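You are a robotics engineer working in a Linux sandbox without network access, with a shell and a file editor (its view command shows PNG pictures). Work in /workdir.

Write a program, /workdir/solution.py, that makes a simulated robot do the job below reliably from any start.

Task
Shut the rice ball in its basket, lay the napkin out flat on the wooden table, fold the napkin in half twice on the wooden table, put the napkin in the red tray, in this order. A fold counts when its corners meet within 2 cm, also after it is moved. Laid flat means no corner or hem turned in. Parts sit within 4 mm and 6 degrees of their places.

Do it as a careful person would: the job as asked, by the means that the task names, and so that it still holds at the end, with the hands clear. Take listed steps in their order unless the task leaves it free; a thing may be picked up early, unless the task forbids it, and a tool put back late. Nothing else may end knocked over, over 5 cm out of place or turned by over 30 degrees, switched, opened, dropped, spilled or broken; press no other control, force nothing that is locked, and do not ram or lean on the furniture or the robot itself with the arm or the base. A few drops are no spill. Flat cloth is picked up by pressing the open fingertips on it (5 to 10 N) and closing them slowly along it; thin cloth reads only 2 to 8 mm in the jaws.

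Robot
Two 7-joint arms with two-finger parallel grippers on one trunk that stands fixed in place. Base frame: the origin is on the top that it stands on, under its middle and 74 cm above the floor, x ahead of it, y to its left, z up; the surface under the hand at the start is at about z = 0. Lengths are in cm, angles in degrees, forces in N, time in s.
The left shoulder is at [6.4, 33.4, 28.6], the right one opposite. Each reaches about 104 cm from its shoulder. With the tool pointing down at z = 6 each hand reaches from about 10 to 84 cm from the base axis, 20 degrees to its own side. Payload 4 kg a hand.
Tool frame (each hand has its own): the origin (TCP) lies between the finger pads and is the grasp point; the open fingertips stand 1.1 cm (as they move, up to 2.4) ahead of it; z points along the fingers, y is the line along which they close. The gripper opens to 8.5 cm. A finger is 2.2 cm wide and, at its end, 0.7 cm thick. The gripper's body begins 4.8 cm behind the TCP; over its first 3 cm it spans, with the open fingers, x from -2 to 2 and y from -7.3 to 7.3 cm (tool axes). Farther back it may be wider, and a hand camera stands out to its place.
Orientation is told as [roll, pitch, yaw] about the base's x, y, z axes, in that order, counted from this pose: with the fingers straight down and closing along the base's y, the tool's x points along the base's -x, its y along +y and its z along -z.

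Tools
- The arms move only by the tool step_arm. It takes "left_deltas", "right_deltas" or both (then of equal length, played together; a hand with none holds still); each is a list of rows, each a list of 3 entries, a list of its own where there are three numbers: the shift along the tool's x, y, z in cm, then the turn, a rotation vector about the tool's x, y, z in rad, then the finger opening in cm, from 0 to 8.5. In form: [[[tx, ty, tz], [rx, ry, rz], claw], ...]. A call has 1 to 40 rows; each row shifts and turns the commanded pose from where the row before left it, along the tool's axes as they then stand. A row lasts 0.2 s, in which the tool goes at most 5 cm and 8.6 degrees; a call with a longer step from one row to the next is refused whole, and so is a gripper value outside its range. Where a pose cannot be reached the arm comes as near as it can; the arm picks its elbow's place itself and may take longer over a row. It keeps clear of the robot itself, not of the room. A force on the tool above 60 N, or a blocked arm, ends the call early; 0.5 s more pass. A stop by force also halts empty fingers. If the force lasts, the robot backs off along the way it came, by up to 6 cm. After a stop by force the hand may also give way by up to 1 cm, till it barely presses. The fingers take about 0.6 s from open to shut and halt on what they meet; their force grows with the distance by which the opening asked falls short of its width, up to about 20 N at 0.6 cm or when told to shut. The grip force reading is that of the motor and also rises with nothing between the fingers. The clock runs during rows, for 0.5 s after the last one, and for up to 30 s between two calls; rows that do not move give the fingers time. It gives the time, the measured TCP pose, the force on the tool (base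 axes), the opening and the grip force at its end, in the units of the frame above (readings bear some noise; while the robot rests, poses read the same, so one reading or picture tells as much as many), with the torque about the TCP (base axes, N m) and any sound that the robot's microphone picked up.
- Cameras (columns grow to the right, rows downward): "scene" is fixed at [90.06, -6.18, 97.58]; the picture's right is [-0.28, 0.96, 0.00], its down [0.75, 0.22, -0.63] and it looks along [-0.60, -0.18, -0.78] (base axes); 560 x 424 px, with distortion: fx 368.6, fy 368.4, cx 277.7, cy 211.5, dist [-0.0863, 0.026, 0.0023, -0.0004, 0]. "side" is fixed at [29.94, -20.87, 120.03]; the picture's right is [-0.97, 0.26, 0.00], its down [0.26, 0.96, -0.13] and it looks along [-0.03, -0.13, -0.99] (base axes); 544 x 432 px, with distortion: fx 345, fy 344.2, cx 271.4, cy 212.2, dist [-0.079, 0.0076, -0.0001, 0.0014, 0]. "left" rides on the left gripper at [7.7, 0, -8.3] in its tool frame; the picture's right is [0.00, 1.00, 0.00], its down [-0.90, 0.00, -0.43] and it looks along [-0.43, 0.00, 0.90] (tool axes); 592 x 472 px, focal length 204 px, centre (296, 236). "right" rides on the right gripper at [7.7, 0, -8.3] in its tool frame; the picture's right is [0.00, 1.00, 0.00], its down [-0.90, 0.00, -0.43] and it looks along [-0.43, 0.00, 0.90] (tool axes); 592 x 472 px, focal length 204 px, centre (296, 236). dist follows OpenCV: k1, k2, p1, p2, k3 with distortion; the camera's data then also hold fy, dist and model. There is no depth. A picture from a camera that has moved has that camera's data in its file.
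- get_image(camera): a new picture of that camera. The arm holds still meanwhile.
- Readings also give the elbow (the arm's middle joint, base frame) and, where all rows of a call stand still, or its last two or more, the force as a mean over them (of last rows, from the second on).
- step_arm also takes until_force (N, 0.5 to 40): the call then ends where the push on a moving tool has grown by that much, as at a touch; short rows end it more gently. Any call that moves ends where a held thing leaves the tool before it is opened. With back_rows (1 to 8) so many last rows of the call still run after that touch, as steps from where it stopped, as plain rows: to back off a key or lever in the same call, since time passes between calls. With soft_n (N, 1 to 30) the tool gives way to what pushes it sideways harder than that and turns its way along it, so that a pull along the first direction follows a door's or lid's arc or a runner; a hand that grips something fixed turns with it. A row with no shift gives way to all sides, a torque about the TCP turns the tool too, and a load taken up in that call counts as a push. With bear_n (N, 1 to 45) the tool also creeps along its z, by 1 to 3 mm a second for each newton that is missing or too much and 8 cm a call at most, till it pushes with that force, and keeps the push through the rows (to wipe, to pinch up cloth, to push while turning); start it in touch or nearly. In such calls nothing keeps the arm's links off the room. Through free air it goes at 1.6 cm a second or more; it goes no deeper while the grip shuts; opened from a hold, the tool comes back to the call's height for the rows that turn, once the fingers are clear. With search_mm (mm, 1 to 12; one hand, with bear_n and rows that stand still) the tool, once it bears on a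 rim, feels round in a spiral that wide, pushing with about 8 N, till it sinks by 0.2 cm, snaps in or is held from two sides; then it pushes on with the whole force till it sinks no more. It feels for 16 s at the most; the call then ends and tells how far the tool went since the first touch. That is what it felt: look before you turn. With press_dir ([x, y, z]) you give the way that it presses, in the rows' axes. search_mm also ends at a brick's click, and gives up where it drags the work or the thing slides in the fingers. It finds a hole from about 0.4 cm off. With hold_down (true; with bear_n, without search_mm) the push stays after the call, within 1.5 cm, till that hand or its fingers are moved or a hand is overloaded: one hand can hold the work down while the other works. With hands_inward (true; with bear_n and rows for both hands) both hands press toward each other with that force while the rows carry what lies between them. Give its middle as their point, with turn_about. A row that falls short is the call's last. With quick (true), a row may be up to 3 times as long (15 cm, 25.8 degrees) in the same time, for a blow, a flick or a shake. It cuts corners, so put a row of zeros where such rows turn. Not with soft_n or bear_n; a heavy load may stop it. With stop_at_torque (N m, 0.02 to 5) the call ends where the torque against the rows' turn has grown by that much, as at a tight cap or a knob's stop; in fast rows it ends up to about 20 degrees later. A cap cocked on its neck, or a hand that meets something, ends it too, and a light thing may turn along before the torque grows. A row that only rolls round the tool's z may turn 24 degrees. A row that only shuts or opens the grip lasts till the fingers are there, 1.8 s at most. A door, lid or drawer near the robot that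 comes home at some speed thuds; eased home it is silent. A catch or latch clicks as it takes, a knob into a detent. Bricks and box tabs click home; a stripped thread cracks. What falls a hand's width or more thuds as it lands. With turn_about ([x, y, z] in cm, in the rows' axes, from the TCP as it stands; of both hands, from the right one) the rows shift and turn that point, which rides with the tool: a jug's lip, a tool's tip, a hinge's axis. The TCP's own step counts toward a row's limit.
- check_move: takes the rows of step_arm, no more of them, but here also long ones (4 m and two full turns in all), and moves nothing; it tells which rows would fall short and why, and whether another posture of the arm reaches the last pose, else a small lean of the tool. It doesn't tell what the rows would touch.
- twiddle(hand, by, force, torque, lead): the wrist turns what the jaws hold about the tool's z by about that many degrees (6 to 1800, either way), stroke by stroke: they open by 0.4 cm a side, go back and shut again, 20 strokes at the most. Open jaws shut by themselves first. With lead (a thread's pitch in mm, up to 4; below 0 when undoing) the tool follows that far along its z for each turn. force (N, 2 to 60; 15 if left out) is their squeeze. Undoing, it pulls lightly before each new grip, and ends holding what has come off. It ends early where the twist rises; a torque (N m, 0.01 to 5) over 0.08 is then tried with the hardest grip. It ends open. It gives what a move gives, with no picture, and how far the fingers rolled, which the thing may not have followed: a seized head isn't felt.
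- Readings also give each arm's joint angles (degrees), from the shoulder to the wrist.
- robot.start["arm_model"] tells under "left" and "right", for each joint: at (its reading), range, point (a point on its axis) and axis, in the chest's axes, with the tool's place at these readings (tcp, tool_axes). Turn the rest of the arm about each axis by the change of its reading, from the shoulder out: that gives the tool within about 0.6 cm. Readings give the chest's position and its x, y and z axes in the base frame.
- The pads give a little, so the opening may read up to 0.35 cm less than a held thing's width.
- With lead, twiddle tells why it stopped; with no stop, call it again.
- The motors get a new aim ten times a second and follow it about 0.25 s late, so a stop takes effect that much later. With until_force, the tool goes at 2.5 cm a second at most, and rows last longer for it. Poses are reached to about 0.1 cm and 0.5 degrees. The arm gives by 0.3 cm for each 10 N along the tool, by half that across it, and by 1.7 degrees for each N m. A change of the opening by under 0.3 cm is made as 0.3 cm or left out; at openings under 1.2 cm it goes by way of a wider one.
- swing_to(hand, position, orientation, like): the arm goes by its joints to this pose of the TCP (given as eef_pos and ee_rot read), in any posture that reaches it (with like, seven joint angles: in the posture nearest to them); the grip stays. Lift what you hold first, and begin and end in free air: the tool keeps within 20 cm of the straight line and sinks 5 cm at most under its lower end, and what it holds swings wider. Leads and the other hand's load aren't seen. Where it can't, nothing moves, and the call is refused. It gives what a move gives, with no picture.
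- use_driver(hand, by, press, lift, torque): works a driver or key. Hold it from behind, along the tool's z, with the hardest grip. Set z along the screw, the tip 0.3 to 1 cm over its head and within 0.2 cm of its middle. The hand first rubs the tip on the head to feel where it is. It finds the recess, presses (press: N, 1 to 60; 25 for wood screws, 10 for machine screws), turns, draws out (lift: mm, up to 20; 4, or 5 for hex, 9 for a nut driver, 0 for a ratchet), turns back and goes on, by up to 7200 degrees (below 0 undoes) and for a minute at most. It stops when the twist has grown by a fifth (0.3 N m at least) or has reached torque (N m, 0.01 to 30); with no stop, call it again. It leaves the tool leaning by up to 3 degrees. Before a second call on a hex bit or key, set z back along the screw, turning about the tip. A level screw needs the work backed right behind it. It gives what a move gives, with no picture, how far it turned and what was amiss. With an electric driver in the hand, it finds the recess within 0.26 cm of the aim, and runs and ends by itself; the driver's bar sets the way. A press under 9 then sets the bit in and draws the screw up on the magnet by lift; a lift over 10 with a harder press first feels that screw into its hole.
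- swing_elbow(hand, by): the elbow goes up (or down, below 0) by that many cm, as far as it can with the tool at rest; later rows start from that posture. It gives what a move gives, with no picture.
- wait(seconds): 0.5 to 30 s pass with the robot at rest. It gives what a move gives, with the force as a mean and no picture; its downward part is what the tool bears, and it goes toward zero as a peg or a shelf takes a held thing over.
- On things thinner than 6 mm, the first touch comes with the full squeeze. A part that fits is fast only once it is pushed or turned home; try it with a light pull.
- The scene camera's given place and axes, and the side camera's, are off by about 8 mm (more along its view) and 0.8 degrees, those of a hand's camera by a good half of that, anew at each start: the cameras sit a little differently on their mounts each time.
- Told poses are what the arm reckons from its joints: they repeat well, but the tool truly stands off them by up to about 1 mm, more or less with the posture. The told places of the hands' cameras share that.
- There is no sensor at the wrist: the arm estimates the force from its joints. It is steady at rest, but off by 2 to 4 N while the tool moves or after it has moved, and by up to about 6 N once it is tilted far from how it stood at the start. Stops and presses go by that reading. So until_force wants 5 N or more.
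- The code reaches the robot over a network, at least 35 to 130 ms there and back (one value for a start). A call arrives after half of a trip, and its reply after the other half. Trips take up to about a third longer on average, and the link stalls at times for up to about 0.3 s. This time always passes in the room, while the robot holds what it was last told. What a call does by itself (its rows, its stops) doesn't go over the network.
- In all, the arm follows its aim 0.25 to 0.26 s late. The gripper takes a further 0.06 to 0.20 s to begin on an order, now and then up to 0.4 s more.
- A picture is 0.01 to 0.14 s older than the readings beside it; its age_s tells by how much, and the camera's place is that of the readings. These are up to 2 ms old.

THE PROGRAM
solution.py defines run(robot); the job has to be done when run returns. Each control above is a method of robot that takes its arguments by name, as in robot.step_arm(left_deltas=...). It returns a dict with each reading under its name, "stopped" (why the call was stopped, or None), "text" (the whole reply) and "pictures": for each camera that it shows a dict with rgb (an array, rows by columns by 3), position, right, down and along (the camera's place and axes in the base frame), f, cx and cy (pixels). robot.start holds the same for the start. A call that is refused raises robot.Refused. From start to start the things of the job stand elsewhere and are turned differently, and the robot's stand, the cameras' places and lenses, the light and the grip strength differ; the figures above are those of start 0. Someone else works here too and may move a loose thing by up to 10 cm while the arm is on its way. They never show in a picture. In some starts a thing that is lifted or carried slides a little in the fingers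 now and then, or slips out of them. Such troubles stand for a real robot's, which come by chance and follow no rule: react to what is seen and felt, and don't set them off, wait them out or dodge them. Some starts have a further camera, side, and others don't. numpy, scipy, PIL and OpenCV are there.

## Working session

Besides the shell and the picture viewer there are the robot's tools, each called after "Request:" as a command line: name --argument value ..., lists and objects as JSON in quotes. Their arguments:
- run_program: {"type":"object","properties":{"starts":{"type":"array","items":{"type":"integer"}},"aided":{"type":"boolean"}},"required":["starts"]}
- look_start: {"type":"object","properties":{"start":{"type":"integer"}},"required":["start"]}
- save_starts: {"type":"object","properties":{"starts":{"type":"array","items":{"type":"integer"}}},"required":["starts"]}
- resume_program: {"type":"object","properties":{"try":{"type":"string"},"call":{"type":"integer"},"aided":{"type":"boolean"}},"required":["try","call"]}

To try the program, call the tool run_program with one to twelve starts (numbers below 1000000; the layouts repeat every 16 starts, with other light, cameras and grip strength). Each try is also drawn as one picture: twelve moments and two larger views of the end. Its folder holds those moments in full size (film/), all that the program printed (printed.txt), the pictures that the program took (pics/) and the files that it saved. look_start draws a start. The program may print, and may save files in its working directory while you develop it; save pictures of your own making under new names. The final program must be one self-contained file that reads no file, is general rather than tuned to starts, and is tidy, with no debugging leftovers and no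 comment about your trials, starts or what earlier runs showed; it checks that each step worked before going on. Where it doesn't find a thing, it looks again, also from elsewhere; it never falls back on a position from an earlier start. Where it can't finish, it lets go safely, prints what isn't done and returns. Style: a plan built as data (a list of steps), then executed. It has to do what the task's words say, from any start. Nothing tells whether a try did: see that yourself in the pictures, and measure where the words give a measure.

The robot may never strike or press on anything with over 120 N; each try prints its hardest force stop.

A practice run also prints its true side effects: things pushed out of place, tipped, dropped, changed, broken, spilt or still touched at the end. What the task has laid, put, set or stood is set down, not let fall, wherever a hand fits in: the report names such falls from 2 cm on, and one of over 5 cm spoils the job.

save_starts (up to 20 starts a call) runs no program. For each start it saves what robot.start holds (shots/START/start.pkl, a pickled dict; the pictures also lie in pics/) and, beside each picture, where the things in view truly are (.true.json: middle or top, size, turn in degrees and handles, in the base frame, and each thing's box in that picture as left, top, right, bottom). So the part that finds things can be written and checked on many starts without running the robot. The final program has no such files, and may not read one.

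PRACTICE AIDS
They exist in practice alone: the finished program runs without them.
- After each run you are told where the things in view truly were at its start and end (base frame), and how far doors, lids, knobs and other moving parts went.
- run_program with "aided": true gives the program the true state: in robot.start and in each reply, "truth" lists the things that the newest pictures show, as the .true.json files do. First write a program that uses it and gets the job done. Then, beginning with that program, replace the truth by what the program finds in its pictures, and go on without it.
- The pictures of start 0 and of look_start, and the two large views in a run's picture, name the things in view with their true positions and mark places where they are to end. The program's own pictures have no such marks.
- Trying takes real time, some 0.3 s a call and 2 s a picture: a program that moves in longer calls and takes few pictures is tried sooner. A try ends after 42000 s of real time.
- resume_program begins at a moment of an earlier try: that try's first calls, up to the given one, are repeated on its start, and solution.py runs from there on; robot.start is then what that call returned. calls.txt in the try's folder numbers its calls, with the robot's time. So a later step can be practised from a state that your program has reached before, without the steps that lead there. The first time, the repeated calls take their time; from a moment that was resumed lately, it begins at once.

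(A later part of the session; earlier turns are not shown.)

```bash
cd /workdir && wc -l src/* && cat src/80_folds.py
```

```text
   101 src/10_geometry.py
   263 src/20_rig.py
   155 src/30_views.py
   122 src/32_things_view.py
    93 src/35_cloth_view.py
   125 src/36_weave_view.py
   136 src/50_cloth_hands.py
   149 src/60_job.py
   183 src/65_basket.py
   301 src/70_flatten.py
   388 src/80_folds.py
    64 src/90_plan.py
  2080 total


# ---------------------------------------------------------------- folding the napkin and putting it away

FOLD_LINE = -10.5        # the y at which the folded napkin is to lie
OVERHANG = 2.6           # how far it stands out over the table's edge to be taken
EDGE_ROOM = 1.5          # how far beyond that edge the middle of the fingertips is then
HOLD = 2.3               # how far in they reach from the side of the once folded napkin, the strip
STACK_HOLD = 3.2         # and from the side of the twice folded napkin
SLANT = 60.0             # how far the fingers lean as they reach in
POINT_BACK = 12.0        # and how far they point back, which keeps the knuckles off the table's edge
WRIST_ROOM = 26.0        # the least distance between a wrist and its shoulder
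OVERFOLD = 0.5           # the upper half is laid this much too far, since it draws back afterward

# The second fold: the share of the way gone, the fingertips' height, the hands' roll, and their slant.
TURN_UP = ((0.02, 2.8, 15.0, 60.0), (0.16, 7.3, 45.0, 63.0), (0.33, 10.0, 70.0, 66.0), (0.5, 10.5, 92.0, 66.0),
           (0.67, 9.7, 115.0, 66.0))
TURN_DOWN = ((0.85, 6.5, 145.0, 58.0), (0.97, 2.6, 170.0, 47.0), (1.0, 1.1, 180.0, 44.0))

# Into the tray: how far the fingertips are ahead of their first or last place and aside of it, their height,
# the angle at which the cloth rises toward them, and the hands' kink.
LIFT_OFF = ((-0.5, -0.2, 3.0, 15.0, 0.0), (-5.0, -0.2, 10.0, 45.0, 0.0), (-12.0, -0.2, 16.0, 65.0, -10.0),
            (-16.0, -0.2, 20.5, 75.0, -25.0))
LAY_DOWN = ((-18.5, -0.2, 20.0, 75.0, -57.0), (-17.0, -0.2, 16.5, 75.0, -53.0), (-13.5, -0.2, 13.8, 65.0, -42.0),
            (-7.5, -0.2, 9.0, 48.0, -24.0), (-1.8, -0.3, 4.2, 23.0, 3.0), (0.0, -0.4, 2.3, 15.0, 13.0))
DRAW_OUT = ((0.0, -0.4, 2.6, 15.0, 13.0), (1.2, 3.6, 2.6, 10.0, 13.0), (1.2, 4.8, 6.0, 10.0, 13.0),
            (4.0, 4.8, 12.0, 5.0, 13.0))


def measures(cloth, lengths, widths):
    """Whether the outline is a quadrangle with its sides along x and along y within these ranges."""
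    if cloth is None:
        return False
    rear, front = cloth.ends()
    along, across = np.linalg.norm(front - rear, axis=1), [dist(*rear), dist(*front)]
    log('   SIDES', along, np.array(across), 'fill %.3f' % (cloth.area / np.mean(along) / np.mean(across))); mismatch('')  #DEV
    return (lengths[0] < min(along) and max(along) < lengths[1] and widths[0] < min(across) and max(across) < widths[1]
            and 0.93 < cloth.area / np.mean(along) / np.mean(across) < 1.13)


def pinch_middle_line(job, hung):
    """Pinches up both ends of the line that is to be the crease; tells whether both pinches sit on it."""
    rig, grips = job.rig, {}
    ends = Weave(job.cloth).middle_line(2.0)
    line = heading(ends[1] - ends[0])
    for hand, end in zip(HANDS, ends):
        later = [hung + (-SIDE[hand] * NAPKIN / 2, gone) for gone in (0.0, -NAPKIN * 0.7)]
        grips[hand] = rig.reachable(hand, end, 0.0, rig.pick_yaw(hand, end, line, -line, later))
    if not hover(rig, grips, FINE.opening):
        return False
    for hand in HANDS:
        at = rig.pose(hand)
        offset = crease_offset(rig.picture(hand), at, 0.0)
        log('   HOVER', hand, offset)  #DEV
        grips[hand] = at.shifted(offset).at_height(grips[hand].p[2])
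    pinch(rig, grips, FINE)
    errors = [np.linalg.norm(crease_offset(rig.picture(h), rig.pose(h), 1.6)) for h in HANDS]
    log('   ERR', np.array(errors) * 10)  #DEV
    if max(errors) < 0.4 and all(EMPTY < rig.gap(h) < 0.6 for h in HANDS):
        return True
    rig.fingers(HANDS, [3.0])
    rig.rise(HANDS, 4.0)
    aside = toward(line - 90.0)
    stroke(rig, {h: g.tips[:2] + 12.0 * aside for h, g in grips.items()}, 3.0 * aside)
    return False


def fold_once(job):
    """Lifts the napkin by its middle line, so that the halves hang together, and lays it down to the right."""
    rig, run = job.rig, 24.0
    hung = np.array([job.work_place[0], FOLD_LINE - NAPKIN / 4 + 1.0 + run])
    for _ in range(4):
        if pinch_middle_line(job, hung):
            break
        cloth = job.view_cloth(job.cloth.middle, 46.0, 26.0)
        if cloth is None or cloth.area < 0.9 * NAPKIN ** 2 or len(Weave(cloth).marks) < 70:
            return False
    else:
        return False
    pair, height = Pair(rig), (NAPKIN - FINE.opening) / 2 + 2.4
    pair.hang(pair.middle, height, pair.line, pair.width + 0.3)
    pair.sweep([pair.poses(pair.middle + (hung - pair.middle) * share, height, pair.line * (1 - share))
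                for share in np.linspace(0.2, 1.0, 5)], 3.0)
    for hand in HANDS:
        rig.raise_elbow(hand)
    rig.wait(1.0)
    pair.lay(-1, run, 0.4, speed=2.2)
    rig.fingers(HANDS, [1.5])
    rig.sweep({h: [rig.pose(h).shifted((0.0, -ahead), up) for ahead, up in ((1.5, 1.5), (3.0, 5.0), (3.0, 12.0))]
               for h in HANDS}, 2.5, gap=2.5)
    stack('strip')  #DEV
    if not measures(view_folded(job, np.array([hung[0], FOLD_LINE])), (33.5, 36.9), (16.0, 18.6)):
        return False
    rear, front = job.cloth.ends()
    job.lengths = np.linalg.norm(front - rear, axis=1)
    return corner_shows(job, front[0], (1, 1), -8.0)


def view_folded(job, centre):
    """Looks at the folded napkin, and measures the table's edge beside it."""
    cloth = job.view_cloth(centre, 32.0, 25.0, 0.2, yaw=270.0)
    if cloth:
        beside = np.r_[cloth.outline[:, 1].min() - np.arange(1.5, 6.0, 0.2), cloth.outline[:, 1].max() + np.arange(1.5, 6.0, 0.2)]
        job.table = job.table._replace(front=front_edge(cloth.view.picture, job.table, beside))
        log('   MARK edge', job.table.front - TRUTH.get('wooden table', {}).get('top', [0])[0] - 39.85)  #DEV
    return cloth


def sides_of(job):
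    """By hand, the rear end of each side of the folded napkin and its front end, even if that overhangs."""
    cloth, sides = job.cloth, {}
    for hand, length, rear, front in zip(HANDS, job.lengths, *cloth.ends()):
        along, aside = ((cloth.outline - rear) @ way for way in (unit(front - rear), left_of(unit(front - rear))))
        near_front = (abs(aside) < 2.0) & (abs(along - dist(rear, front) + 2.5) < 1.5)
        way = unit(np.median(cloth.outline[near_front], axis=0) - rear) if near_front.any() else unit(front - rear)
        sides[hand] = rear, rear + way * length
    return sides


def slide_to_edge(job):
    """Strokes the strip along its crease, till its front end stands out over the table's edge."""
    for _ in range(4):
        if not measures(job.cloth, (29.0, 36.9), (16.0, 18.8)):
            return False
        (_, hem_front), (rear, front) = sides_of(job).values()
        way, shift = unit(front - rear), job.table.front + OVERHANG - hem_front[0]
        log('   MARK shift', float(shift), hem_front, front)  #DEV
        if not -1.5 < front[0] - hem_front[0] < 3.0:
            return False
        if abs(shift) < 0.4:
            return True
        inside, slack = 1.2 * left_of(way), 0.3 * np.sign(shift)
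        stroke(job.rig, {"left": rear + 8.0 * way + inside, "right": front - 7.5 * way + inside}, np.array([shift + slack, 0.0]))
        view_folded(job, np.array([job.table.front + OVERHANG - NAPKIN / 2, job.cloth.middle[1]]))
    return False


def flank_pose(rig, hand, xy, height, way, roll, slant):
    """Fingertips at xy, slanting in from the hand's side of a strip that runs along way, and rolled about themselves."""
    arm, side = rig.arms[hand], SIDE[hand]
    for back in np.arange(POINT_BACK * np.cos(np.radians(roll)), 40.0, 2.0):
        turned = heading(way) - side * back
        at = pose(xy, height, turned - side * roll, toward(turned - side * 90.0) * slant)
        at = at._replace(p=at.p - at.axes[:, 2] * SHUT_TIP)
        if dist(arm.elbow(at)[0], arm.shoulder) > WRIST_ROOM:
            break
    return at


def carrying_pose(rig, hand, xy, height, way, rise, kink):
    """A flank pose that tilts with the cloth as that rises, and is kinked about the cloth's side.

    The cloth bends freely that way; twisted in its own plane, it would buckle and its layers would part.
    """
    arm, turned = rig.arms[hand], heading(way) - SIDE[hand] * POINT_BACK
    turn = pose(xy, height, turned, toward(turned - SIDE[hand] * 90.0) * SLANT).turn
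    for axis, angle in ((way, SIDE[hand] * kink), (left_of(way), -rise)):
        turn = Rotation.from_rotvec(np.r_[axis, 0.0] * angle, degrees=True) * turn
    wrist_forward = unit(np.cross(turn.apply([0.0, 0.0, 1.0]), [1.0, 0.0, 0.0]))
    for angle in range(30):
        at = Pose.of(np.r_[xy, height], Rotation.from_rotvec(wrist_forward * angle, degrees=True) * turn)
        at = at._replace(p=at.p - at.axes[:, 2] * SHUT_TIP)
        if dist(arm.elbow(at)[0], arm.shoulder) > WRIST_ROOM:
            break
    log('   WAY', hand, at.tips, 'eased', angle, 'wrist', arm.elbow(at)[0], 'room %.0f' % arm.wrist_room(arm.unwind(at)))  #DEV
    return at


class Flanks:
    """Both hands at the sides of the napkin's overhanging end, which they take by its faces."""

    def __init__(self, job, hold):
        self.rig, self.sides, self.attitude = job.rig, sides_of(job), None
        self.way = unit(sum(front - rear for rear, front in self.sides.values()))
        self.out = {h: SIDE[h] * left_of(self.way) for h in HANDS}
        self.spots = {h: front - self.way * (front[0] - job.table.front - EDGE_ROOM) - self.out[h] * hold
                      for h, (_, front) in self.sides.items()}

    def follow(self, stations, speed=1.5, kind=flank_pose, **options):
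        """Moves through stations: the fingertips' places by hand, their height, and the two angles of that kind of pose."""
        self.attitude = stations[-1][2:]
        return self.rig.sweep({h: [kind(self.rig, h, spots[h], height, self.way, *angles)
                                   for spots, height, *angles in stations] for h in HANDS}, speed, **options)

    def beside(self, spots, ahead, aside):
        return {h: spot + self.way * ahead + self.out[h] * aside for h, spot in spots.items()}

    def take(self):
        """Closes the jaws on both corners; if that fails, it leaves the hands clear of the cloth."""
        rig = self.rig
        way_in = [(self.beside(self.spots, ahead, aside), -1.3, 0.0, SLANT) for ahead, aside in ((1.0, 4.5), (0.0, 2.8), (0.0, -1.0))]
        if not rig.travel_all({h: flank_pose(rig, h, way_in[0][0][h], 9.0, self.way, 0.0, SLANT) for h in HANDS}, gap=6.0):
            return False
        for hand in HANDS:
            rig.tuck_elbow(hand)
        stack('slid'); log('   MARK abs', own())  #DEV
        if self.follow(way_in, 2.0, until_force=10.0):
            rig.fingers(HANDS, np.linspace(5.3, 1.8, 6), {h: np.r_[self.way * 0.2 + self.out[h], 1.3] for h in HANDS})
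            rig.fingers(HANDS, [1.2, 0.0, 0.0])
            log('   PINCH', [rig.gap(h) for h in HANDS]); log('   MARK abs', own()); rel(rig, 'held')  #DEV
            if holding(rig, HANDS):
                return True
        self.release()
        return False

    def release(self):
        """Opens the jaws a little and draws them out to the sides."""
        rig = self.rig
        stack('down'); rel(rig, 'down')  #DEV
        spots, height = {h: rig.pose(h).tips[:2] for h in HANDS}, max(rig.pose(h).tips[2] for h in HANDS) + 0.5
        way_out = [(self.beside(spots, 0.0, aside), height + up, *self.attitude)
                   for aside, up in ((0.0, 0.0), (3.8, 0.0), (5.0, 3.0), (5.0, 10.0))]
        self.follow(way_out[:1], 0.3, gap=max(2.0, *rig.asked.values()))
        self.follow(way_out[1:])
        stack('free'); log('   MARK abs', own())  #DEV


def fold_again(job):
    """Takes both overhanging corners of the strip by their faces and turns them over onto the rear corners.

    The lower half may be dragged along on the way, so each hand looks at it before it comes down.
    """
    flanks, before = Flanks(job, HOLD), job.cloth.view.picture
    if not flanks.take():
        view_folded(job, job.cloth.middle)
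        return False
    way, rears = flanks.way, {h: rear for h, (rear, _) in flanks.sides.items()}
    goals = {h: rear + way * ((front - flanks.spots[h]) @ way - OVERFOLD) - flanks.out[h] * (HOLD - 0.35 * (h == "left"))
             for h, (rear, front) in flanks.sides.items()}

    def turn_over(path):
        flanks.follow([({h: spot + (goals[h] - spot) * share for h, spot in flanks.spots.items()}, *rest) for share, *rest in path])

    turn_over(TURN_UP)
    for hand, place in flanks.beside(rears, 7.5, -3.0).items():
        goals[hand] += way * drift(before, job.rig.picture(hand), place, way)
    log('   GOAL', *[np.r_[(goals[h] - rears[h]) @ way, (flanks.sides[h][1] - flanks.spots[h]) @ way + EDGE_ROOM] for h in HANDS])  #DEV
    turn_over(TURN_DOWN)
    flanks.release()
    job.places["napkin"], job.phase = np.mean(list(goals.values()), axis=0) + way * NAPKIN / 4, -job.phase
    return True


def is_square(cloth):
    """Whether the top layer shows five by five blue checks in one lattice, but for those that lie in a crease."""
    marks = Weave(cloth).marks if cloth else []
    log('   SQUARE', len(marks))  #DEV
    return len(marks) >= 18 and np.ptp(marks, axis=0).max() < 9 * CHECK


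def lies_square(job):
    """Whether the napkin lies on the table as a square of a quarter of its size."""
    for shift in (0.0, 2.0):
        cloth = job.view_cloth(job.places["napkin"] + (shift, 0.0), 30.0, 22.0, 0.4)
        if measures(cloth, (15.8, 18.8), (15.8, 18.8)) and is_square(cloth):
            return True
    return False


def open_corner(job, signs):
    """The folded napkin's size, the corner of its outline that points along the signs, and the top layer's corner there."""
    weave = Weave(job.cloth)
    low, high = np.percentile(weave.on_cloth(job.cloth.outline), [12, 88], axis=0)
    outer = np.where(np.array(signs) > 0, high, low)
    log('   MARK size', signs, high - low, 'peek', corner_near(job, outer) - outer)  #DEV
    return high - low, weave.on_table(outer), weave.on_table(corner_near(job, outer))


def check_folds(job, signs=(-1, 1), largest=(18.5, 19.1)):
    """Whether the corners meet: no layer stands out, and the top one is not turned in, or can be brushed out."""
    for brushed in (False, True):
        if not lies_square(job):
            break
        size, outer, tip = open_corner(job, signs)
        if any(size > largest) or dist(outer, tip) > 1.7:
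            break
        if corner_shows(job, tip, signs):
            return True
        if not brushed:
            brush(job, tip, unit(tip - job.cloth.middle))
    return False


def shove(job, side, facing, overhang):
    """Presses the wide open fingertips on the folded napkin, and draws one side to the table's edge, to face forward."""
    rig, turn = job.rig, -heading(facing)
    spot, goal = side - 6.5 * facing, np.array([job.table.front + overhang - 6.5, FOLD_LINE])
    grip = tip_pose(spot, 0.4, rig.pick_yaw("right", spot, -turn, turn, [goal]))
    hover(rig, {"right": grip}, 8.2)
    force = 4.0 + touch_down(rig, {"right": grip}, 8.2)["right"]
    rig.fingers(["right"], [8.2] * 6, bear_n=force)
    at = rig.pose("right")
    rig.play(rig.rows({"right": [at.shifted(goal - spot)._replace(yaw=at.yaw + turn)]}, 1.0), bear_n=force)
    rig.rise(["right"], 6.0)
    job.places["napkin"] = goal - (NAPKIN / 4 - 6.5, 0.0)
    stack('shoved')  #DEV


def turn_square(job):
    """Turns the folded napkin's open side to the front, and sees that the corners still meet."""
    rear, front = job.cloth.ends()
    job.lengths = [(dist(*rear) + dist(*front)) / 2] * 2
    shove(job, (rear[0] + front[0]) / 2, left_of(unit(front[0] - rear[0])), -1.5)
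    job.phase = -left_of(job.phase)
    return check_folds(job, (1, 1), (19.1, 18.5))


def square_to_edge(job):
    """Slides the folded napkin till its open side stands out over the table's edge."""
    for _ in range(5):
        if not measures(view_folded(job, job.places["napkin"]), (13.0, 19.0), (15.5, 19.0)):
            return False
        (_, left), (_, right) = sides_of(job).values()
        side, facing = (left + right) / 2, left_of(unit(right - left))
        log('   MARK side', side - (job.table.front + OVERHANG, FOLD_LINE), heading(facing))  #DEV
        if abs(side[0] - job.table.front - OVERHANG) < 0.4 and abs(side[1] - FOLD_LINE) < 2.0 and abs(heading(facing)) < 3.0:
            return True
        shove(job, side, facing, OVERHANG)
    return False


def bring_tray(job):
    """Slides the tray behind the napkin, which lies at the table's edge."""
    return slide_tray(job, Tray(np.array([job.table.front - 29.0, -2.5]), 0.0), 1.2)


def take_square(job):
    """Takes the folded napkin by its open side, so that its corners are held together; gives the hands, or None."""
    for _ in range(3):
        if not square_to_edge(job):
            break
        flanks = Flanks(job, STACK_HOLD)
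        if flanks.take():
            return flanks
    return None


def put_in_tray(job):
    """Lifts the folded napkin till it hangs, and lays it down in the tray from the rear to the front."""
    flanks = take_square(job)
    if flanks is None:
        return False
    shift = job.tray.middle + flanks.way * (NAPKIN / 4 - 1.0) - np.mean(list(flanks.spots.values()), axis=0)
    there = {h: spot + shift for h, spot in flanks.spots.items()}

    def stations(spots, path):
        return [(flanks.beside(spots, ahead, aside), *rest) for ahead, aside, *rest in path]

    flanks.follow(stations(flanks.spots, LIFT_OFF) + stations(there, LAY_DOWN[:1]), 2.0, carrying_pose)
    job.rig.wait(1.0)
    stack('hung'); log('   MARK held', [job.rig.gap(h) for h in HANDS])  #DEV
    flanks.follow(stations(there, LAY_DOWN[1:]), 1.5, carrying_pose)
    stack('down'); log('   MARK abs', own())  #DEV
    flanks.follow(stations(there, DRAW_OUT[:1]), 0.3, carrying_pose, gap=1.5)
    flanks.follow(stations(there, DRAW_OUT[1:]), 1.0, carrying_pose)
    stack('tray'); log('   MARK abs', own())  #DEV
    return lies_in_tray(job)


def lies_in_tray(job):
    for shift, yaw in ((0.0, None), (3.0, 180.0), (-3.0, 270.0)):
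        cloth = job.view_cloth(job.tray.middle + (shift, 0.0), 30.0, 22.0, TRAY_FLOOR + 0.3, yaw=yaw, beside_tray=False)
        if is_square(cloth) and job.tray.covers(Weave(cloth).places, -1.0).all():
            tray_shots(job)  #DEV
            return True
    return False


def clear_tray(job):
    """Takes the napkin back to the table, if an attempt that failed has left it on the tray."""
    rig = job.rig
    if job.layings == 0:
        return True
    job.rest("right")
    cloth = job.view_cloth(job.tray.middle - (0.0, 8.0), 44.0, 28.0, 0.5, "left", beside_tray=False)
    job.cloth = None
    if cloth is None or not job.tray.covers(cloth.outline, 1.0).any():
        return True
    off_rim = job.tray.covers(cloth.view.grid, -4.0) | ~job.tray.covers(cloth.view.grid, 4.0)
    spot = cloth.view.grid.reshape(-1, 2)[(cloth.depth * off_rim).argmax()]
    floor = TRAY_FLOOR if job.tray.covers(spot) else 0.0
    grip = {"left": rig.reachable("left", spot, floor + 0.4, rig.free_yaw("left", spot))}
    if hover(rig, grip, DEEP.opening, 6.0) and pinch(rig, grip, DEEP):
        path = ((spot, 34.0), (job.work_place + (0.0, 8.0), 34.0), (job.work_place - (0.0, 12.0), 2.0))
        rig.go("left", *[tip_pose(place, height, grip["left"].yaw) for place, height in path], speed=3.0)
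        job.places["napkin"] = job.work_place
    let_go(rig, ["left"])
    return False
```

```bash
cd /workdir && cat src/70_flatten.py
```

```text
# ---------------------------------------------------------------- laying the napkin out

CORNER_DEPTH = 1.3       # how far inside its tip a corner is taken
HEM_STEP = 9.0           # how far from a corner the crumpled napkin is taken by its hem

# For a napkin that hangs long, and short: how far the hand has gone and its height, and how far behind it the end then lies.
Trail = namedtuple("Trail", "path behind")
TRAILS = (Trail(((4.5, 35.0), (9.0, 31.0), (25.5, 26.0), (41.5, 14.0), (46.0, 13.0)), 26.0),
          Trail(((4.0, 21.0), (12.0, 15.0), (28.0, 4.0), (32.0, 3.0)), 21.0))


def find_napkin(job):
    """Looks at the napkin from straight above it; it is sought all over if need be."""
    for spot in [job.places["napkin"]] + job.lookouts() if "napkin" in job.places else job.lookouts():
        for _ in range(3):
            spot = np.clip(spot, (12.0, job.table.right + 12.0), (job.table.front - 10.0, 5.0))
            cloth = job.view_cloth(spot, 46.0 if spot[1] > -45.0 else 38.0, 26.0)
            if cloth is None:
                break
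            if dist(cloth.middle, spot) < 7.0:
                return cloth
            spot = cloth.middle
        if cloth:
            return cloth
    raise Failed("the napkin is not to be seen")


def take_corners(job, corners, way):
    """Squeezes each corner, given by its tip and the way into the cloth, between the fingertips.

    That draws in the hem, so each hand gives way toward the other as it closes. The hands
    are set so that they can go on to lay the cloth forward (way 1) or backward.
    """
    rig, aims = job.rig, {}
    for hand, (tip, inward) in corners.items():
        spot, yaw, side = tip + inward * CORNER_DEPTH, heading(inward), SIDE[hand]
        if not job.has_room(spot):
            return False
        path = [job.work_place + (ahead, side * NAPKIN / 2) for ahead in (-22.0, 22.0)]
        yaw = rig.pick_yaw(hand, spot, yaw, wrap(-side * (90.0 + 45.0 * way) - yaw), path)
        aims[hand] = rig.reachable(hand, spot, 0.0, yaw)
    for within in (1.5, 2.5):
        hover(rig, aims, CORNER.opening, 10.0)
        grips = dict(aims)
        for hand, (tip, _) in corners.items():
            cloth = job.cloth_below(hand)
            corner = cloth and cloth.corner_at(tip, within)
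            log('   CORNER', hand, tip, corner and (corner.tip - tip) * 10)  #DEV
            if corner:
                grips[hand] = aims[hand].shifted(corner.tip - tip)
            elif cloth is None or np.linalg.norm(cloth.outline - tip, axis=1).min() > 2.0:
                return False
        left, right = ((grips.get(h) or rig.pose(h)).tips[:2] for h in HANDS)
        give = unit(right - left) * 0.75 * (CORNER_DEPTH + FINGER_WIDTH / 2)
        if pinch(rig, grips, CORNER, {"left": give, "right": -give}):
            return True
        let_go(rig, grips)
    return False


def lay_curtain(job, way):
    """Lets the napkin hang from the hem between the hands and lays it down, forward (way 1) or backward.

    Backward, it is drawn up over the table's front edge, which combs out corners that are turned under.
    """
    pair = Pair(job.rig, left=-45.0 * way, right=45.0 * way)
    end = job.work_place + (way * (NAPKIN / 2 - 1.0), 0.0)
    run = NAPKIN + 4.5 if way > 0 else job.table.front + 5.0 - end[0]
    pair.hang(end - (way * run, 0.0), NAPKIN + 0.5, -90.0, min(pair.width, 28.0))
    pair.tighten(NAPKIN - 1.8)
    if way > 0:
        pair.lay(way, run)
    else:
        pair.follow(way, ((1.0, 28.0), (13.0, 25.0), (26.0, 16.0), (run - 1.5, 2.5), (run, 0.3)))


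def corner_grip(cloth, point):
    """The tip and the way into the cloth at a corner of the outline, true or not."""
    corner = cloth.corner_at(point)
    if corner:
        return corner.tip, unit(corner.u + corner.v)
    near = cloth.mask & (np.linalg.norm(cloth.view.grid - point, axis=-1) < 5.0)
    return point, unit(cloth.view.grid[near].mean(0) - point)


def lift_by_hem(job):
    """Takes the napkin by a hem, a little way from its best corner; gives whether that hem is blue, or None."""
    rig, cloth = job.rig, job.cloth
    line, choices = cloth.outline, []
    for corner in cloth.corners:
        at = np.linalg.norm(line - corner.tip, axis=1).argmin()
        for sense, hem, blue in ((1, corner.u, corner.blue[0]), (-1, corner.v, corner.blue[1])):
            middle, along = fit_line(line[(at + sense * (int(10 * HEM_STEP) + np.arange(-25, 25))) % len(line)])
            straight = (middle - corner.tip) @ hem - 2 * abs(cross(hem, middle - corner.tip)) + 5 * along @ hem
            inward = left_of(along) * sense
            spot = middle + inward * 1.8
            if job.has_room(spot):
                choices.append((60 * corner.match + straight, spot, inward, blue))
    if not choices:
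        free = [spot for spot in cloth.view.grid[cloth.depth > 1.5][::20] if job.has_room(spot)]
        if not free:
            raise Failed("the napkin lies where no hand can take it")
        choices = [(0.0, min(free, key=lambda spot: dist(spot, job.work_place)), toward(90.0), 0)]
    _, spot, inward, blue = max(choices, key=lambda choice: choice[0])
    grip = rig.reachable("right", spot, 0.0, rig.pick_yaw("right", spot, heading(inward)))
    log('   Q', spot, 'blue', blue)  #DEV
    hover(rig, {"right": grip}, DEEP.opening, 6.0)
    return blue if pinch(rig, {"right": grip}, DEEP) else None


def trail_napkin(job, trail):
    """Lets the napkin hang from the right hand and trails it over the table; gives where its end should lie."""
    rig, held = job.rig, job.rig.pose("right")
    job.rest("left")
    arm, start = rig.arms["right"], job.work_place + (-3.0, 15.0)
    arc = [arm.base + 28.0 * toward(bearing) for bearing in np.arange(arm.bearing(held.p), 10.0, 35.0)]
    places = arc or [held.p[:2]]
    yaws = np.linspace(held.yaw, 180.0, len(places) + 1)
    rig.go("right", held.shifted(z=17.0), *[pose(p, 50.0, yaw) for p, yaw in zip(places, yaws)],
           tip_pose(start, 43.0, 180.0), speed=4.5)
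    rig.raise_elbow("right")
    nap('hang')  #DEV
    rig.go("right", *[tip_pose(start - (0.0, gone), height, 180.0) for gone, height in trail.path], speed=3.0)
    job.places["napkin"] = start - (0.0, trail.path[-1][0] - trail.behind / 2)
    return start - (0.0, trail.path[-1][0] - trail.behind)


def untangle(job):
    """Opens a crumpled napkin.

    Hung from a hem near one corner, its lowest point is the opposite corner. Stretched
    between the two and laid down, it shows a third corner, next to the second one.
    """
    rig = job.rig
    blue = lift_by_hem(job)
    if blue is None:
        return
    for trail in TRAILS:
        end = trail_napkin(job, trail)
        if not holding(rig, ["right"]):
            return
        cloth = job.cloth_in(job.picture_over("left", end, 30.0, 90.0), end, 22.0)
        if cloth:
            break
    else:
        return
    held = rig.pose("right").tips[:2]
    far = max(cloth.outline, key=lambda point: dist(point, held))
    corner = next((c for c in cloth.corners if dist(c.tip, held) > dist(far, held) - 5.0), None)
    way = 1
    if corner and corner.blue[0] != corner.blue[1]:
        hem, other = (corner.u, corner.v) if corner.blue[0] != blue else (corner.v, corner.u)
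        way = 1 if hem[0] < other[0] else -1
    log('   A', corner and corner.match, corner and corner.blue, 'way', way)  #DEV
    if not take_corners(job, {"left": corner_grip(cloth, corner.tip if corner else far)}, -way):
        return
    pair, run = Pair(rig, left=0.0), 31.0
    pair.hang(job.work_place + (-way * run / 2, 0.0), 30.0, -90.0, min(pair.width, 36.0))
    pair.tighten(42.0)
    pair.lay(way, run, 1.5)
    let_go(rig, ["right"])
    job.places["napkin"] = job.work_place
    cloth = job.cloth_in(job.picture_over("right", job.work_place - (0.0, 7.0), 38.0), job.work_place, 26.0)
    if cloth is None or not holding(rig, ["left"]):
        return
    held = rig.pose("left").tips[:2]
    free = [c for c in cloth.corners if 22.0 < dist(c.tip, held) < 37.0 and min((held - c.tip) * (way, 1)) > 10.0]
    log('   D', [(round(c.match, 2), c.blue) for c in free])  #DEV
    if free and take_corners(job, {"right": corner_grip(cloth, free[0].tip)}, -way):
        lay_curtain(job, -way)


def best_hem(job):
    """The side of the outline whose ends look most like true corners, by the hand that is to take each end."""
    cloth, choices = job.cloth, []
    quad, weave = cloth.quad(), Weave(cloth)
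    matches = [corner.match if corner else 0.2 for corner in map(cloth.corner_at, quad)]
    if weave.whole:
        matches = [min(max(match, 0.6), 1.2 - 0.6 * weave.shortfall(end)) for match, end in zip(matches, quad)]
    for i in range(4):
        for left, right, combed in ((i, i - 1, False), (i - 1, i, True)):
            length = dist(quad[left], quad[right])
            lengthwise = abs(unit(quad[left] - quad[right])[0])
            free = all(job.has_room(quad[k] + unit(cloth.middle - quad[k]) * CORNER_DEPTH) for k in (left, right))
            if 22.0 < length < NAPKIN + 2.5 and quad[left][1] > quad[right][1] - 12.0 and free:
                worth = 2 * min(matches[left], matches[right]) + matches[left] + matches[right]
                choices.append((worth + 0.15 * min(length, NAPKIN - 0.5) - 0.2 * lengthwise + 0.5 * combed, left, right))
    log('   HEMS', np.array(matches) * 10, quad, choices and max(choices))  #DEV
    return dict(zip(HANDS, quad[list(max(choices)[1:])])) if choices else None


def lay_again(job, ends):
    """Takes the napkin by the ends of a hem and lays it down anew, so that the rest is brushed out."""
    way = 1 if cross(ends["right"] - ends["left"], job.cloth.middle - ends["left"]) < 0 else -1
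    if take_corners(job, {hand: corner_grip(job.cloth, end) for hand, end in ends.items()}, way):
        job.places["napkin"] = job.work_place
        lay_curtain(job, way)


def smooth(job):
    """Draws the open napkin a little way by its front or rear hem, which pulls out ridges and ripples."""
    way = -1 if job.cloth.middle[0] > job.work_place[0] - 1.0 else 1
    left, right = job.cloth.ends()[way > 0]
    ahead = left_of(unit(right - left)) * way
    spots = {"left": left + unit(right - left) * 5.0, "right": right + unit(left - right) * 5.0}
    stroke(job.rig, {hand: spot - 2.8 * ahead for hand, spot in spots.items()}, 3.0 * ahead)


def brush(job, tip, out):
    """Brushes a corner that is turned in back to its place at tip, with one fingertip of a leaning hand, and presses it."""
    rig, hand, opening = job.rig, "left" if tip[1] > job.work_place[1] else "right", 6.0
    if not job.has_room(tip - out):
        return
    job.rest(OTHER[hand])
    for lean in range(20, 37, 2):
        end = pose(tip - out, 0.0, rig.pick_yaw(hand, tip, heading(out) + 90.0), lean * out)
        ahead = end.axes[:, 1] * np.sign(end.axes[:2, 1] @ out)
        end = end._replace(p=end.p - end.axes[:, 2] * SHUT_TIP + ahead * (opening / 2 + FINGER_THICKNESS))
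        if not rig.arms[hand].cramped(end):
            break
    grip = {hand: end.shifted(-5.5 * out, 0.3)}
    if hover(rig, grip, opening):
        rig.fingers(grip, [opening] * 5, bear_n=4.0 + touch_down(rig, grip, opening)[hand])
        end = end.at_height(rig.pose(hand).p[2] + 0.35)
        rig.go(hand, end.shifted(-5.5 * out), end, speed=1.0)
        rig.go(hand, end.shifted(z=-0.8))
    log('   MARK brushed', hand, tip, lean, own(), rig.force(hand))  #DEV
    rig.rise([hand], 6.0)


def brush_corners(job):
    """Brushes out those corners of the open napkin that fall short."""
    weave = Weave(job.cloth)
    for end in job.cloth.quad() if weave.whole else ():
        tip = weave.on_table(weave.middle + np.sign(weave.on_cloth(end) - weave.middle) * NAPKIN / 2)
        if 0.8 < weave.shortfall(end) < 3.5:
            brush(job, tip, unit(tip - job.cloth.middle))


def lies_flat(job):
    cloth = job.cloth
    log('   FLAT? area %.3f' % (cloth.area / NAPKIN ** 2), 'marks', len(Weave(cloth).marks), 'spread', Weave(cloth).spread_out(), TRUTH.get('napkin', {}).get('lies_open'), 'off', cloth.middle - job.work_place)  #DEV
    return cloth.area > 0.96 * NAPKIN ** 2 and Weave(cloth).spread_out()


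def tidy_up(job):
    """Lets go of the napkin and, if it lies open, smooths it; tells whether it then lies flat."""
    drop_cloth(job.rig)
    find_napkin(job)
    lies_flat(job)  #DEV
    for least, tidy in ((0.9, smooth), (0.97, smooth), (0.97, brush_corners)):
        if job.cloth.area < least * NAPKIN ** 2 or dist(job.cloth.middle, job.work_place) > 7.0:
            break
        tidy(job)
        find_napkin(job)
        if lies_flat(job):
            job.phase = Weave(job.cloth).middle
            return True
    return False


def lay_out(job):
    """One more attempt at opening the napkin, by the way that fits how it lies."""
    if job.cloth is None:
        find_napkin(job)
    job.layings += 1
    half_open = job.cloth.area > (0.6 if job.layings % 3 else 0.8) * NAPKIN ** 2
    ends = best_hem(job) if half_open and dist(job.cloth.middle, job.work_place) < 14.0 else None
    if ends:
        lay_again(job, ends)
    else:
        untangle(job)
    return tidy_up(job)


def corner_near(job, mark):
    """In cloth coordinates, the top layer's corner near a mark; the flat napkin showed how its corners lie to the checks."""
    return mark + wrap(job.phase - mark, 2 * CHECK)


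def corner_shows(job, tip, signs, outside=0.0):
    """Looks closely whether a corner of the top layer is turned in or, if it looks from outside, stands up."""
    picture = job.picture_over("right", tip + outside * unit(signs), 22.0, 225.0)
    cloth = job.cloth_in(picture, tip, 12.0, 0.4, least=12.0)
    weave = cloth and Weave(cloth)
    return bool(weave and len(weave.marks) >= 4 and weave.corner_whole(corner_near(job, weave.on_cloth(tip)), signs))


def choose_top_corner(job):
    """The front right corner will end on top; while it stands up, the napkin is laid again, turned by a quarter."""
    while job.spare_turns:
        weave, (rear, front) = Weave(job.cloth), job.cloth.ends()
        if corner_shows(job, weave.on_table(weave.middle + (NAPKIN / 2, -NAPKIN / 2)), (1, -1), 8.0):
            break
        job.spare_turns -= 1
        lay_again(job, {"left": front[0], "right": rear[0]})
        if not tidy_up(job):
            return False
    return True
```

```bash
cd /workdir && cat src/50_cloth_hands.py src/90_plan.py dev/full.py dev/bv.sh dev/build.sh
```

```text
# ---------------------------------------------------------------- handling cloth

EMPTY, CRAMMED = 0.08, 1.6      # the jaws read less with no cloth in them, and more only with something else

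# The opening at the start of a pinch, how hard the fingertips bear on the cloth, and the steps in which they close.
Pinch = namedtuple("Pinch", "opening press step")
DEEP = Pinch(5.0, 9.0, 0.6)
FINE = Pinch(3.2, 13.0, 0.33)
CORNER = Pinch(6.0, 6.0, 0.5)


def holding(rig, hands):
    return all(EMPTY < rig.gap(h) < CRAMMED for h in hands)


def hover(rig, grips, opening, height=2.5):
    return rig.travel_all({h: g.shifted(z=height) for h, g in grips.items()}, gap=opening)


def touch_down(rig, grips, opening):
    """Brings the fingertips just above the cloth; gives what each hand's force reads there."""
    shorter = 1.3 * (opening / 8.5) ** 3
    rig.sweep({h: [g.shifted(z=0.4 - shorter)] for h, g in grips.items()}, 2.5, gap=opening)
    return {h: float(np.clip(rig.force(h)[2], -2.0, 5.0)) for h in grips}


def pinch(rig, grips, kind, drifts=None):
    """From above: presses the open fingertips down and closes them, while each hand moves by its drift.

    The jaws shut fully only when they are off the table, so it ends with a slight lift.
    """
    bias = touch_down(rig, grips, kind.opening)
    force = kind.press + float(np.mean(list(bias.values())))
    gaps = [*np.arange(kind.opening - kind.step, 1.19, -kind.step), 0.0]
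    rig.fingers(grips, [kind.opening] * 5, bear_n=force)
    rig.fingers(grips, gaps, drifts, bear_n=force)
    rig.fingers(grips, [0.0], bear_n=force)
    rig.sweep({h: [rig.pose(h).shifted(z=0.5)] for h in grips}, 0.6)
    log('   PINCH', [rig.gap(h) for h in grips], 'bias', list(bias.values())); nap('pinched')  #DEV
    return holding(rig, grips)


def stroke(rig, spots, shift):
    """Presses the fingertips lightly on the cloth and draws it along the table, the hands parting a little."""
    apart = 0.4 * unit(spots["left"] - spots["right"])
    shifts, grips = {"left": shift + apart, "right": shift - apart}, {}
    for hand, spot in spots.items():
        yaw = rig.pick_yaw(hand, spot, 0.0)
        lean = max((rig.reachable(hand, at, 0.0, yaw).lean for at in (spot, spot + shift)), key=np.linalg.norm)
        grips[hand] = tip_pose(spot, 0.0, yaw, lean)
    hover(rig, grips, 2.0)
    force = 4.0 + float(np.mean(list(touch_down(rig, grips, 2.0).values())))
    rig.fingers(HANDS, [2.0] * 6, bear_n=force)
    rig.play(rig.rows({h: [rig.pose(h).shifted(shifts[h])] for h in HANDS}, 1.0), bear_n=force)
    rig.rise(HANDS, 6.0)
    nap('stroked')  #DEV


def let_go(rig, hands):
    rig.fingers(hands, [2.0, 3.5, 5.0])
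    rig.rise(hands)


def drop_cloth(rig):
    """Lowers whatever cloth is in the jaws to the table, lets go of it and leaves both hands in free air."""
    hands = [h for h in HANDS if rig.asked[h] < 1.0]
    high = {h: [rig.reachable(h, rig.pose(h).tips, 1.5, rig.pose(h).yaw, level=False)] for h in hands
            if holding(rig, [h]) and rig.pose(h).tips[2] > 2.5}
    if high:
        rig.sweep(high, 2.5, until_force=8.0)
    if hands:
        let_go(rig, hands)


class Pair:
    """Both hands, with the cloth hanging from the line between them.

    The line's heading runs from the left hand to the right one. A hand keeps its angle
    to that line, unless it is given the angle that it is to take.
    """

    def __init__(self, rig, **angles):
        self.rig = rig
        self.measure()
        self.yaws = {h: rig.pose(h).yaw - self.line for h in HANDS}
        for hand, angle in angles.items():
            self.yaws[hand] += wrap(angle - self.yaws[hand], 180.0)

    def measure(self):
        a, b = (self.rig.pose(h).tips for h in HANDS)
        self.middle, self.height = (a + b)[:2] / 2, (a + b)[2] / 2
        self.line, self.width = wrap(heading(b - a) + 90.0) - 90.0, dist(a, b)

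    def poses(self, middle, height, line=None, width=None):
        line, width = self.line if line is None else line, width or self.width
        return {h: self.rig.reachable(h, middle - side * toward(line) * width / 2, height, line + self.yaws[h], level=False)
                for h, side in zip(HANDS, (1, -1))}

    def sweep(self, stations, speed, **options):
        arrived = self.rig.sweep({h: [poses[h] for poses in stations] for h in HANDS}, speed, **options)
        self.measure()
        return arrived

    def hang(self, middle, height, line, width):
        """Lifts the cloth and carries it to where it is to be laid from."""
        stations = [{h: self.rig.pose(h).shifted(z=0.12 * height) for h in HANDS}]
        for moved, risen, widened in ((0.3, 0.6, 0.5), (0.7, 0.95, 1.0), (1.0, 1.0, 1.0)):
            stations.append(self.poses(self.middle + (middle - self.middle) * moved, height * risen,
                                       self.line + (line - self.line) * moved,
                                       self.width + (width - self.width) * widened))
        arrived = self.sweep(stations, 3.5)
        for hand in HANDS:
            self.rig.raise_elbow(hand)
        nap('hung')  #DEV
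        return arrived

    def tighten(self, most):
        """Draws the hands apart till the cloth is taut between them."""
        self.sweep([self.poses(self.middle, self.height, width=most)], 0.4, until_force=6.0)
        log('   TIGHT to', self.width, 'most', most, str(self.rig.state['stopped'])[:30], [self.rig.gap(h) for h in HANDS])  #DEV
        if self.rig.state["stopped"]:
            self.width -= 1.0

    def follow(self, way, path, speed=3.0):
        """Moves to the line's left (way 1) or right, along a path of distances and heights."""
        ahead = left_of(toward(self.line)) * way
        arrived = self.sweep([self.poses(self.middle + ahead * gone, height) for gone, height in path], speed)
        nap('laid')  #DEV
        return arrived

    def lay(self, way, run, end=0.3, speed=3.0):
        """Brushes the hanging hem over the table and lays the rest down after it."""
        top = self.height
        return self.follow(way, ((5.0, top - 2.8), ((run + 3.5) / 2, (top + end) / 2 - 0.3), (run - 1.5, end + 2.2), (run, end)), speed)


# ---------------------------------------------------------------- the plan

# A step's act tells whether it was seen to work. If not, the plan goes back to the step named
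# as back, or tries the same one again, unless the step has failed as often as it may.
Step = namedtuple("Step", "name act tries back", defaults=[None])

CLEAR_TRAY = "see that the tray is empty"
LAY_OUT = "lay the napkin out flat"
TO_EDGE = "slide the napkin's end over the table's edge"
CHECK_FOLDS = "check both folds"
PLAN = [
    Step("find the table's edges and the tray", look_about, 2),
    Step("put the rice ball in the basket", put_ball_in_basket, 6),
    Step("put the lid on the basket", shut_basket, 6),
    Step(CLEAR_TRAY, clear_tray, 6),
    Step("slide the tray aside", make_room, 2),
    Step(LAY_OUT, lay_out, 24),
    Step("see that the corner that will be on top lies flat", choose_top_corner, 5, LAY_OUT),
    Step("fold the napkin in half", fold_once, 4, LAY_OUT),
    Step(TO_EDGE, slide_to_edge, 4, LAY_OUT),
    Step("fold the napkin in half again", fold_again, 5, TO_EDGE),
    Step(CHECK_FOLDS, check_folds, 4, CLEAR_TRAY),
    Step("turn the napkin's open side to the front", turn_square, 4, CLEAR_TRAY),
    Step("slide that side over the table's edge", square_to_edge, 4, CLEAR_TRAY),
    Step("bring the tray", bring_tray, 2),
    Step("put the napkin in the tray", put_in_tray, 5, CLEAR_TRAY),
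    Step("slide the tray back", return_tray, 2),
]


def withdraw(job):
    """Sets down whatever is held, returns the tray and takes both hands clear."""
    rig = job.rig
    if rig.gap("right") > max(1.5, rig.asked["right"] + 0.05):
        set_down(rig, "right")
    drop_cloth(rig)
    return_tray(job)


def run(robot):
    robot = Spy(robot); log('LAYOUT', layout() if 'rice basket' in TRUTH else None)  #DEV
    job, names = Job(robot), [step.name for step in PLAN]
    left, index = [step.tries for step in PLAN], 0
    try:
        while index < len(PLAN):
            step = PLAN[index]
            worked = step.act(job)
            log('STEP', step.act.__name__, worked, 't=%.0f' % job.rig.state['time_s'], 'call', robot.n); worked = verdict(job, step, worked)  #DEV
            left[index] -= not worked
            if not left[index]:
                raise Failed("no try is left")
            index = index + 1 if worked else names.index(step.back or step.name)
        print("Done.")
    except (Failed, robot.Refused) as trouble:
        print("Not done (%s): %s." % (trouble, "; ".join(names[index:])))
        log('FAILED', trouble)  #DEV
        try:
            withdraw(job)
        except (Failed, robot.Refused) as trouble:
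            print("The tray is not back in its place (%s)." % trouble)
    job.rig.travel_all({hand: job.rest_pose(hand) for hand in HANDS})
    log('END', 't=%.0f' % job.rig.state['time_s'], 'real', _time.time() - robot.t0)  #DEV
def verdict(job,step,worked):
    if step.act is lay_out and not worked and job.layings>=V.get('most',7): raise Failed('dev: enough layings')
    if step.act in (check_folds,put_in_tray) and V.get('once'): return True
    return worked
#!/bin/bash
# bv.sh experiment "dict args"
cd /workdir; echo "V=dict($2)" > dev/var.py; dev/build.sh dev/var.py $1
#!/bin/bash
# build.sh [experiment files]: src parts + dev hooks + experiment
cd /workdir; cat src/*.py dev/hooks.py dev/draw.py dev/mnt.py "$@" > solution.py; python3 -m py_compile solution.py && python3 -m pyflakes solution.py 2>/dev/null | head
```

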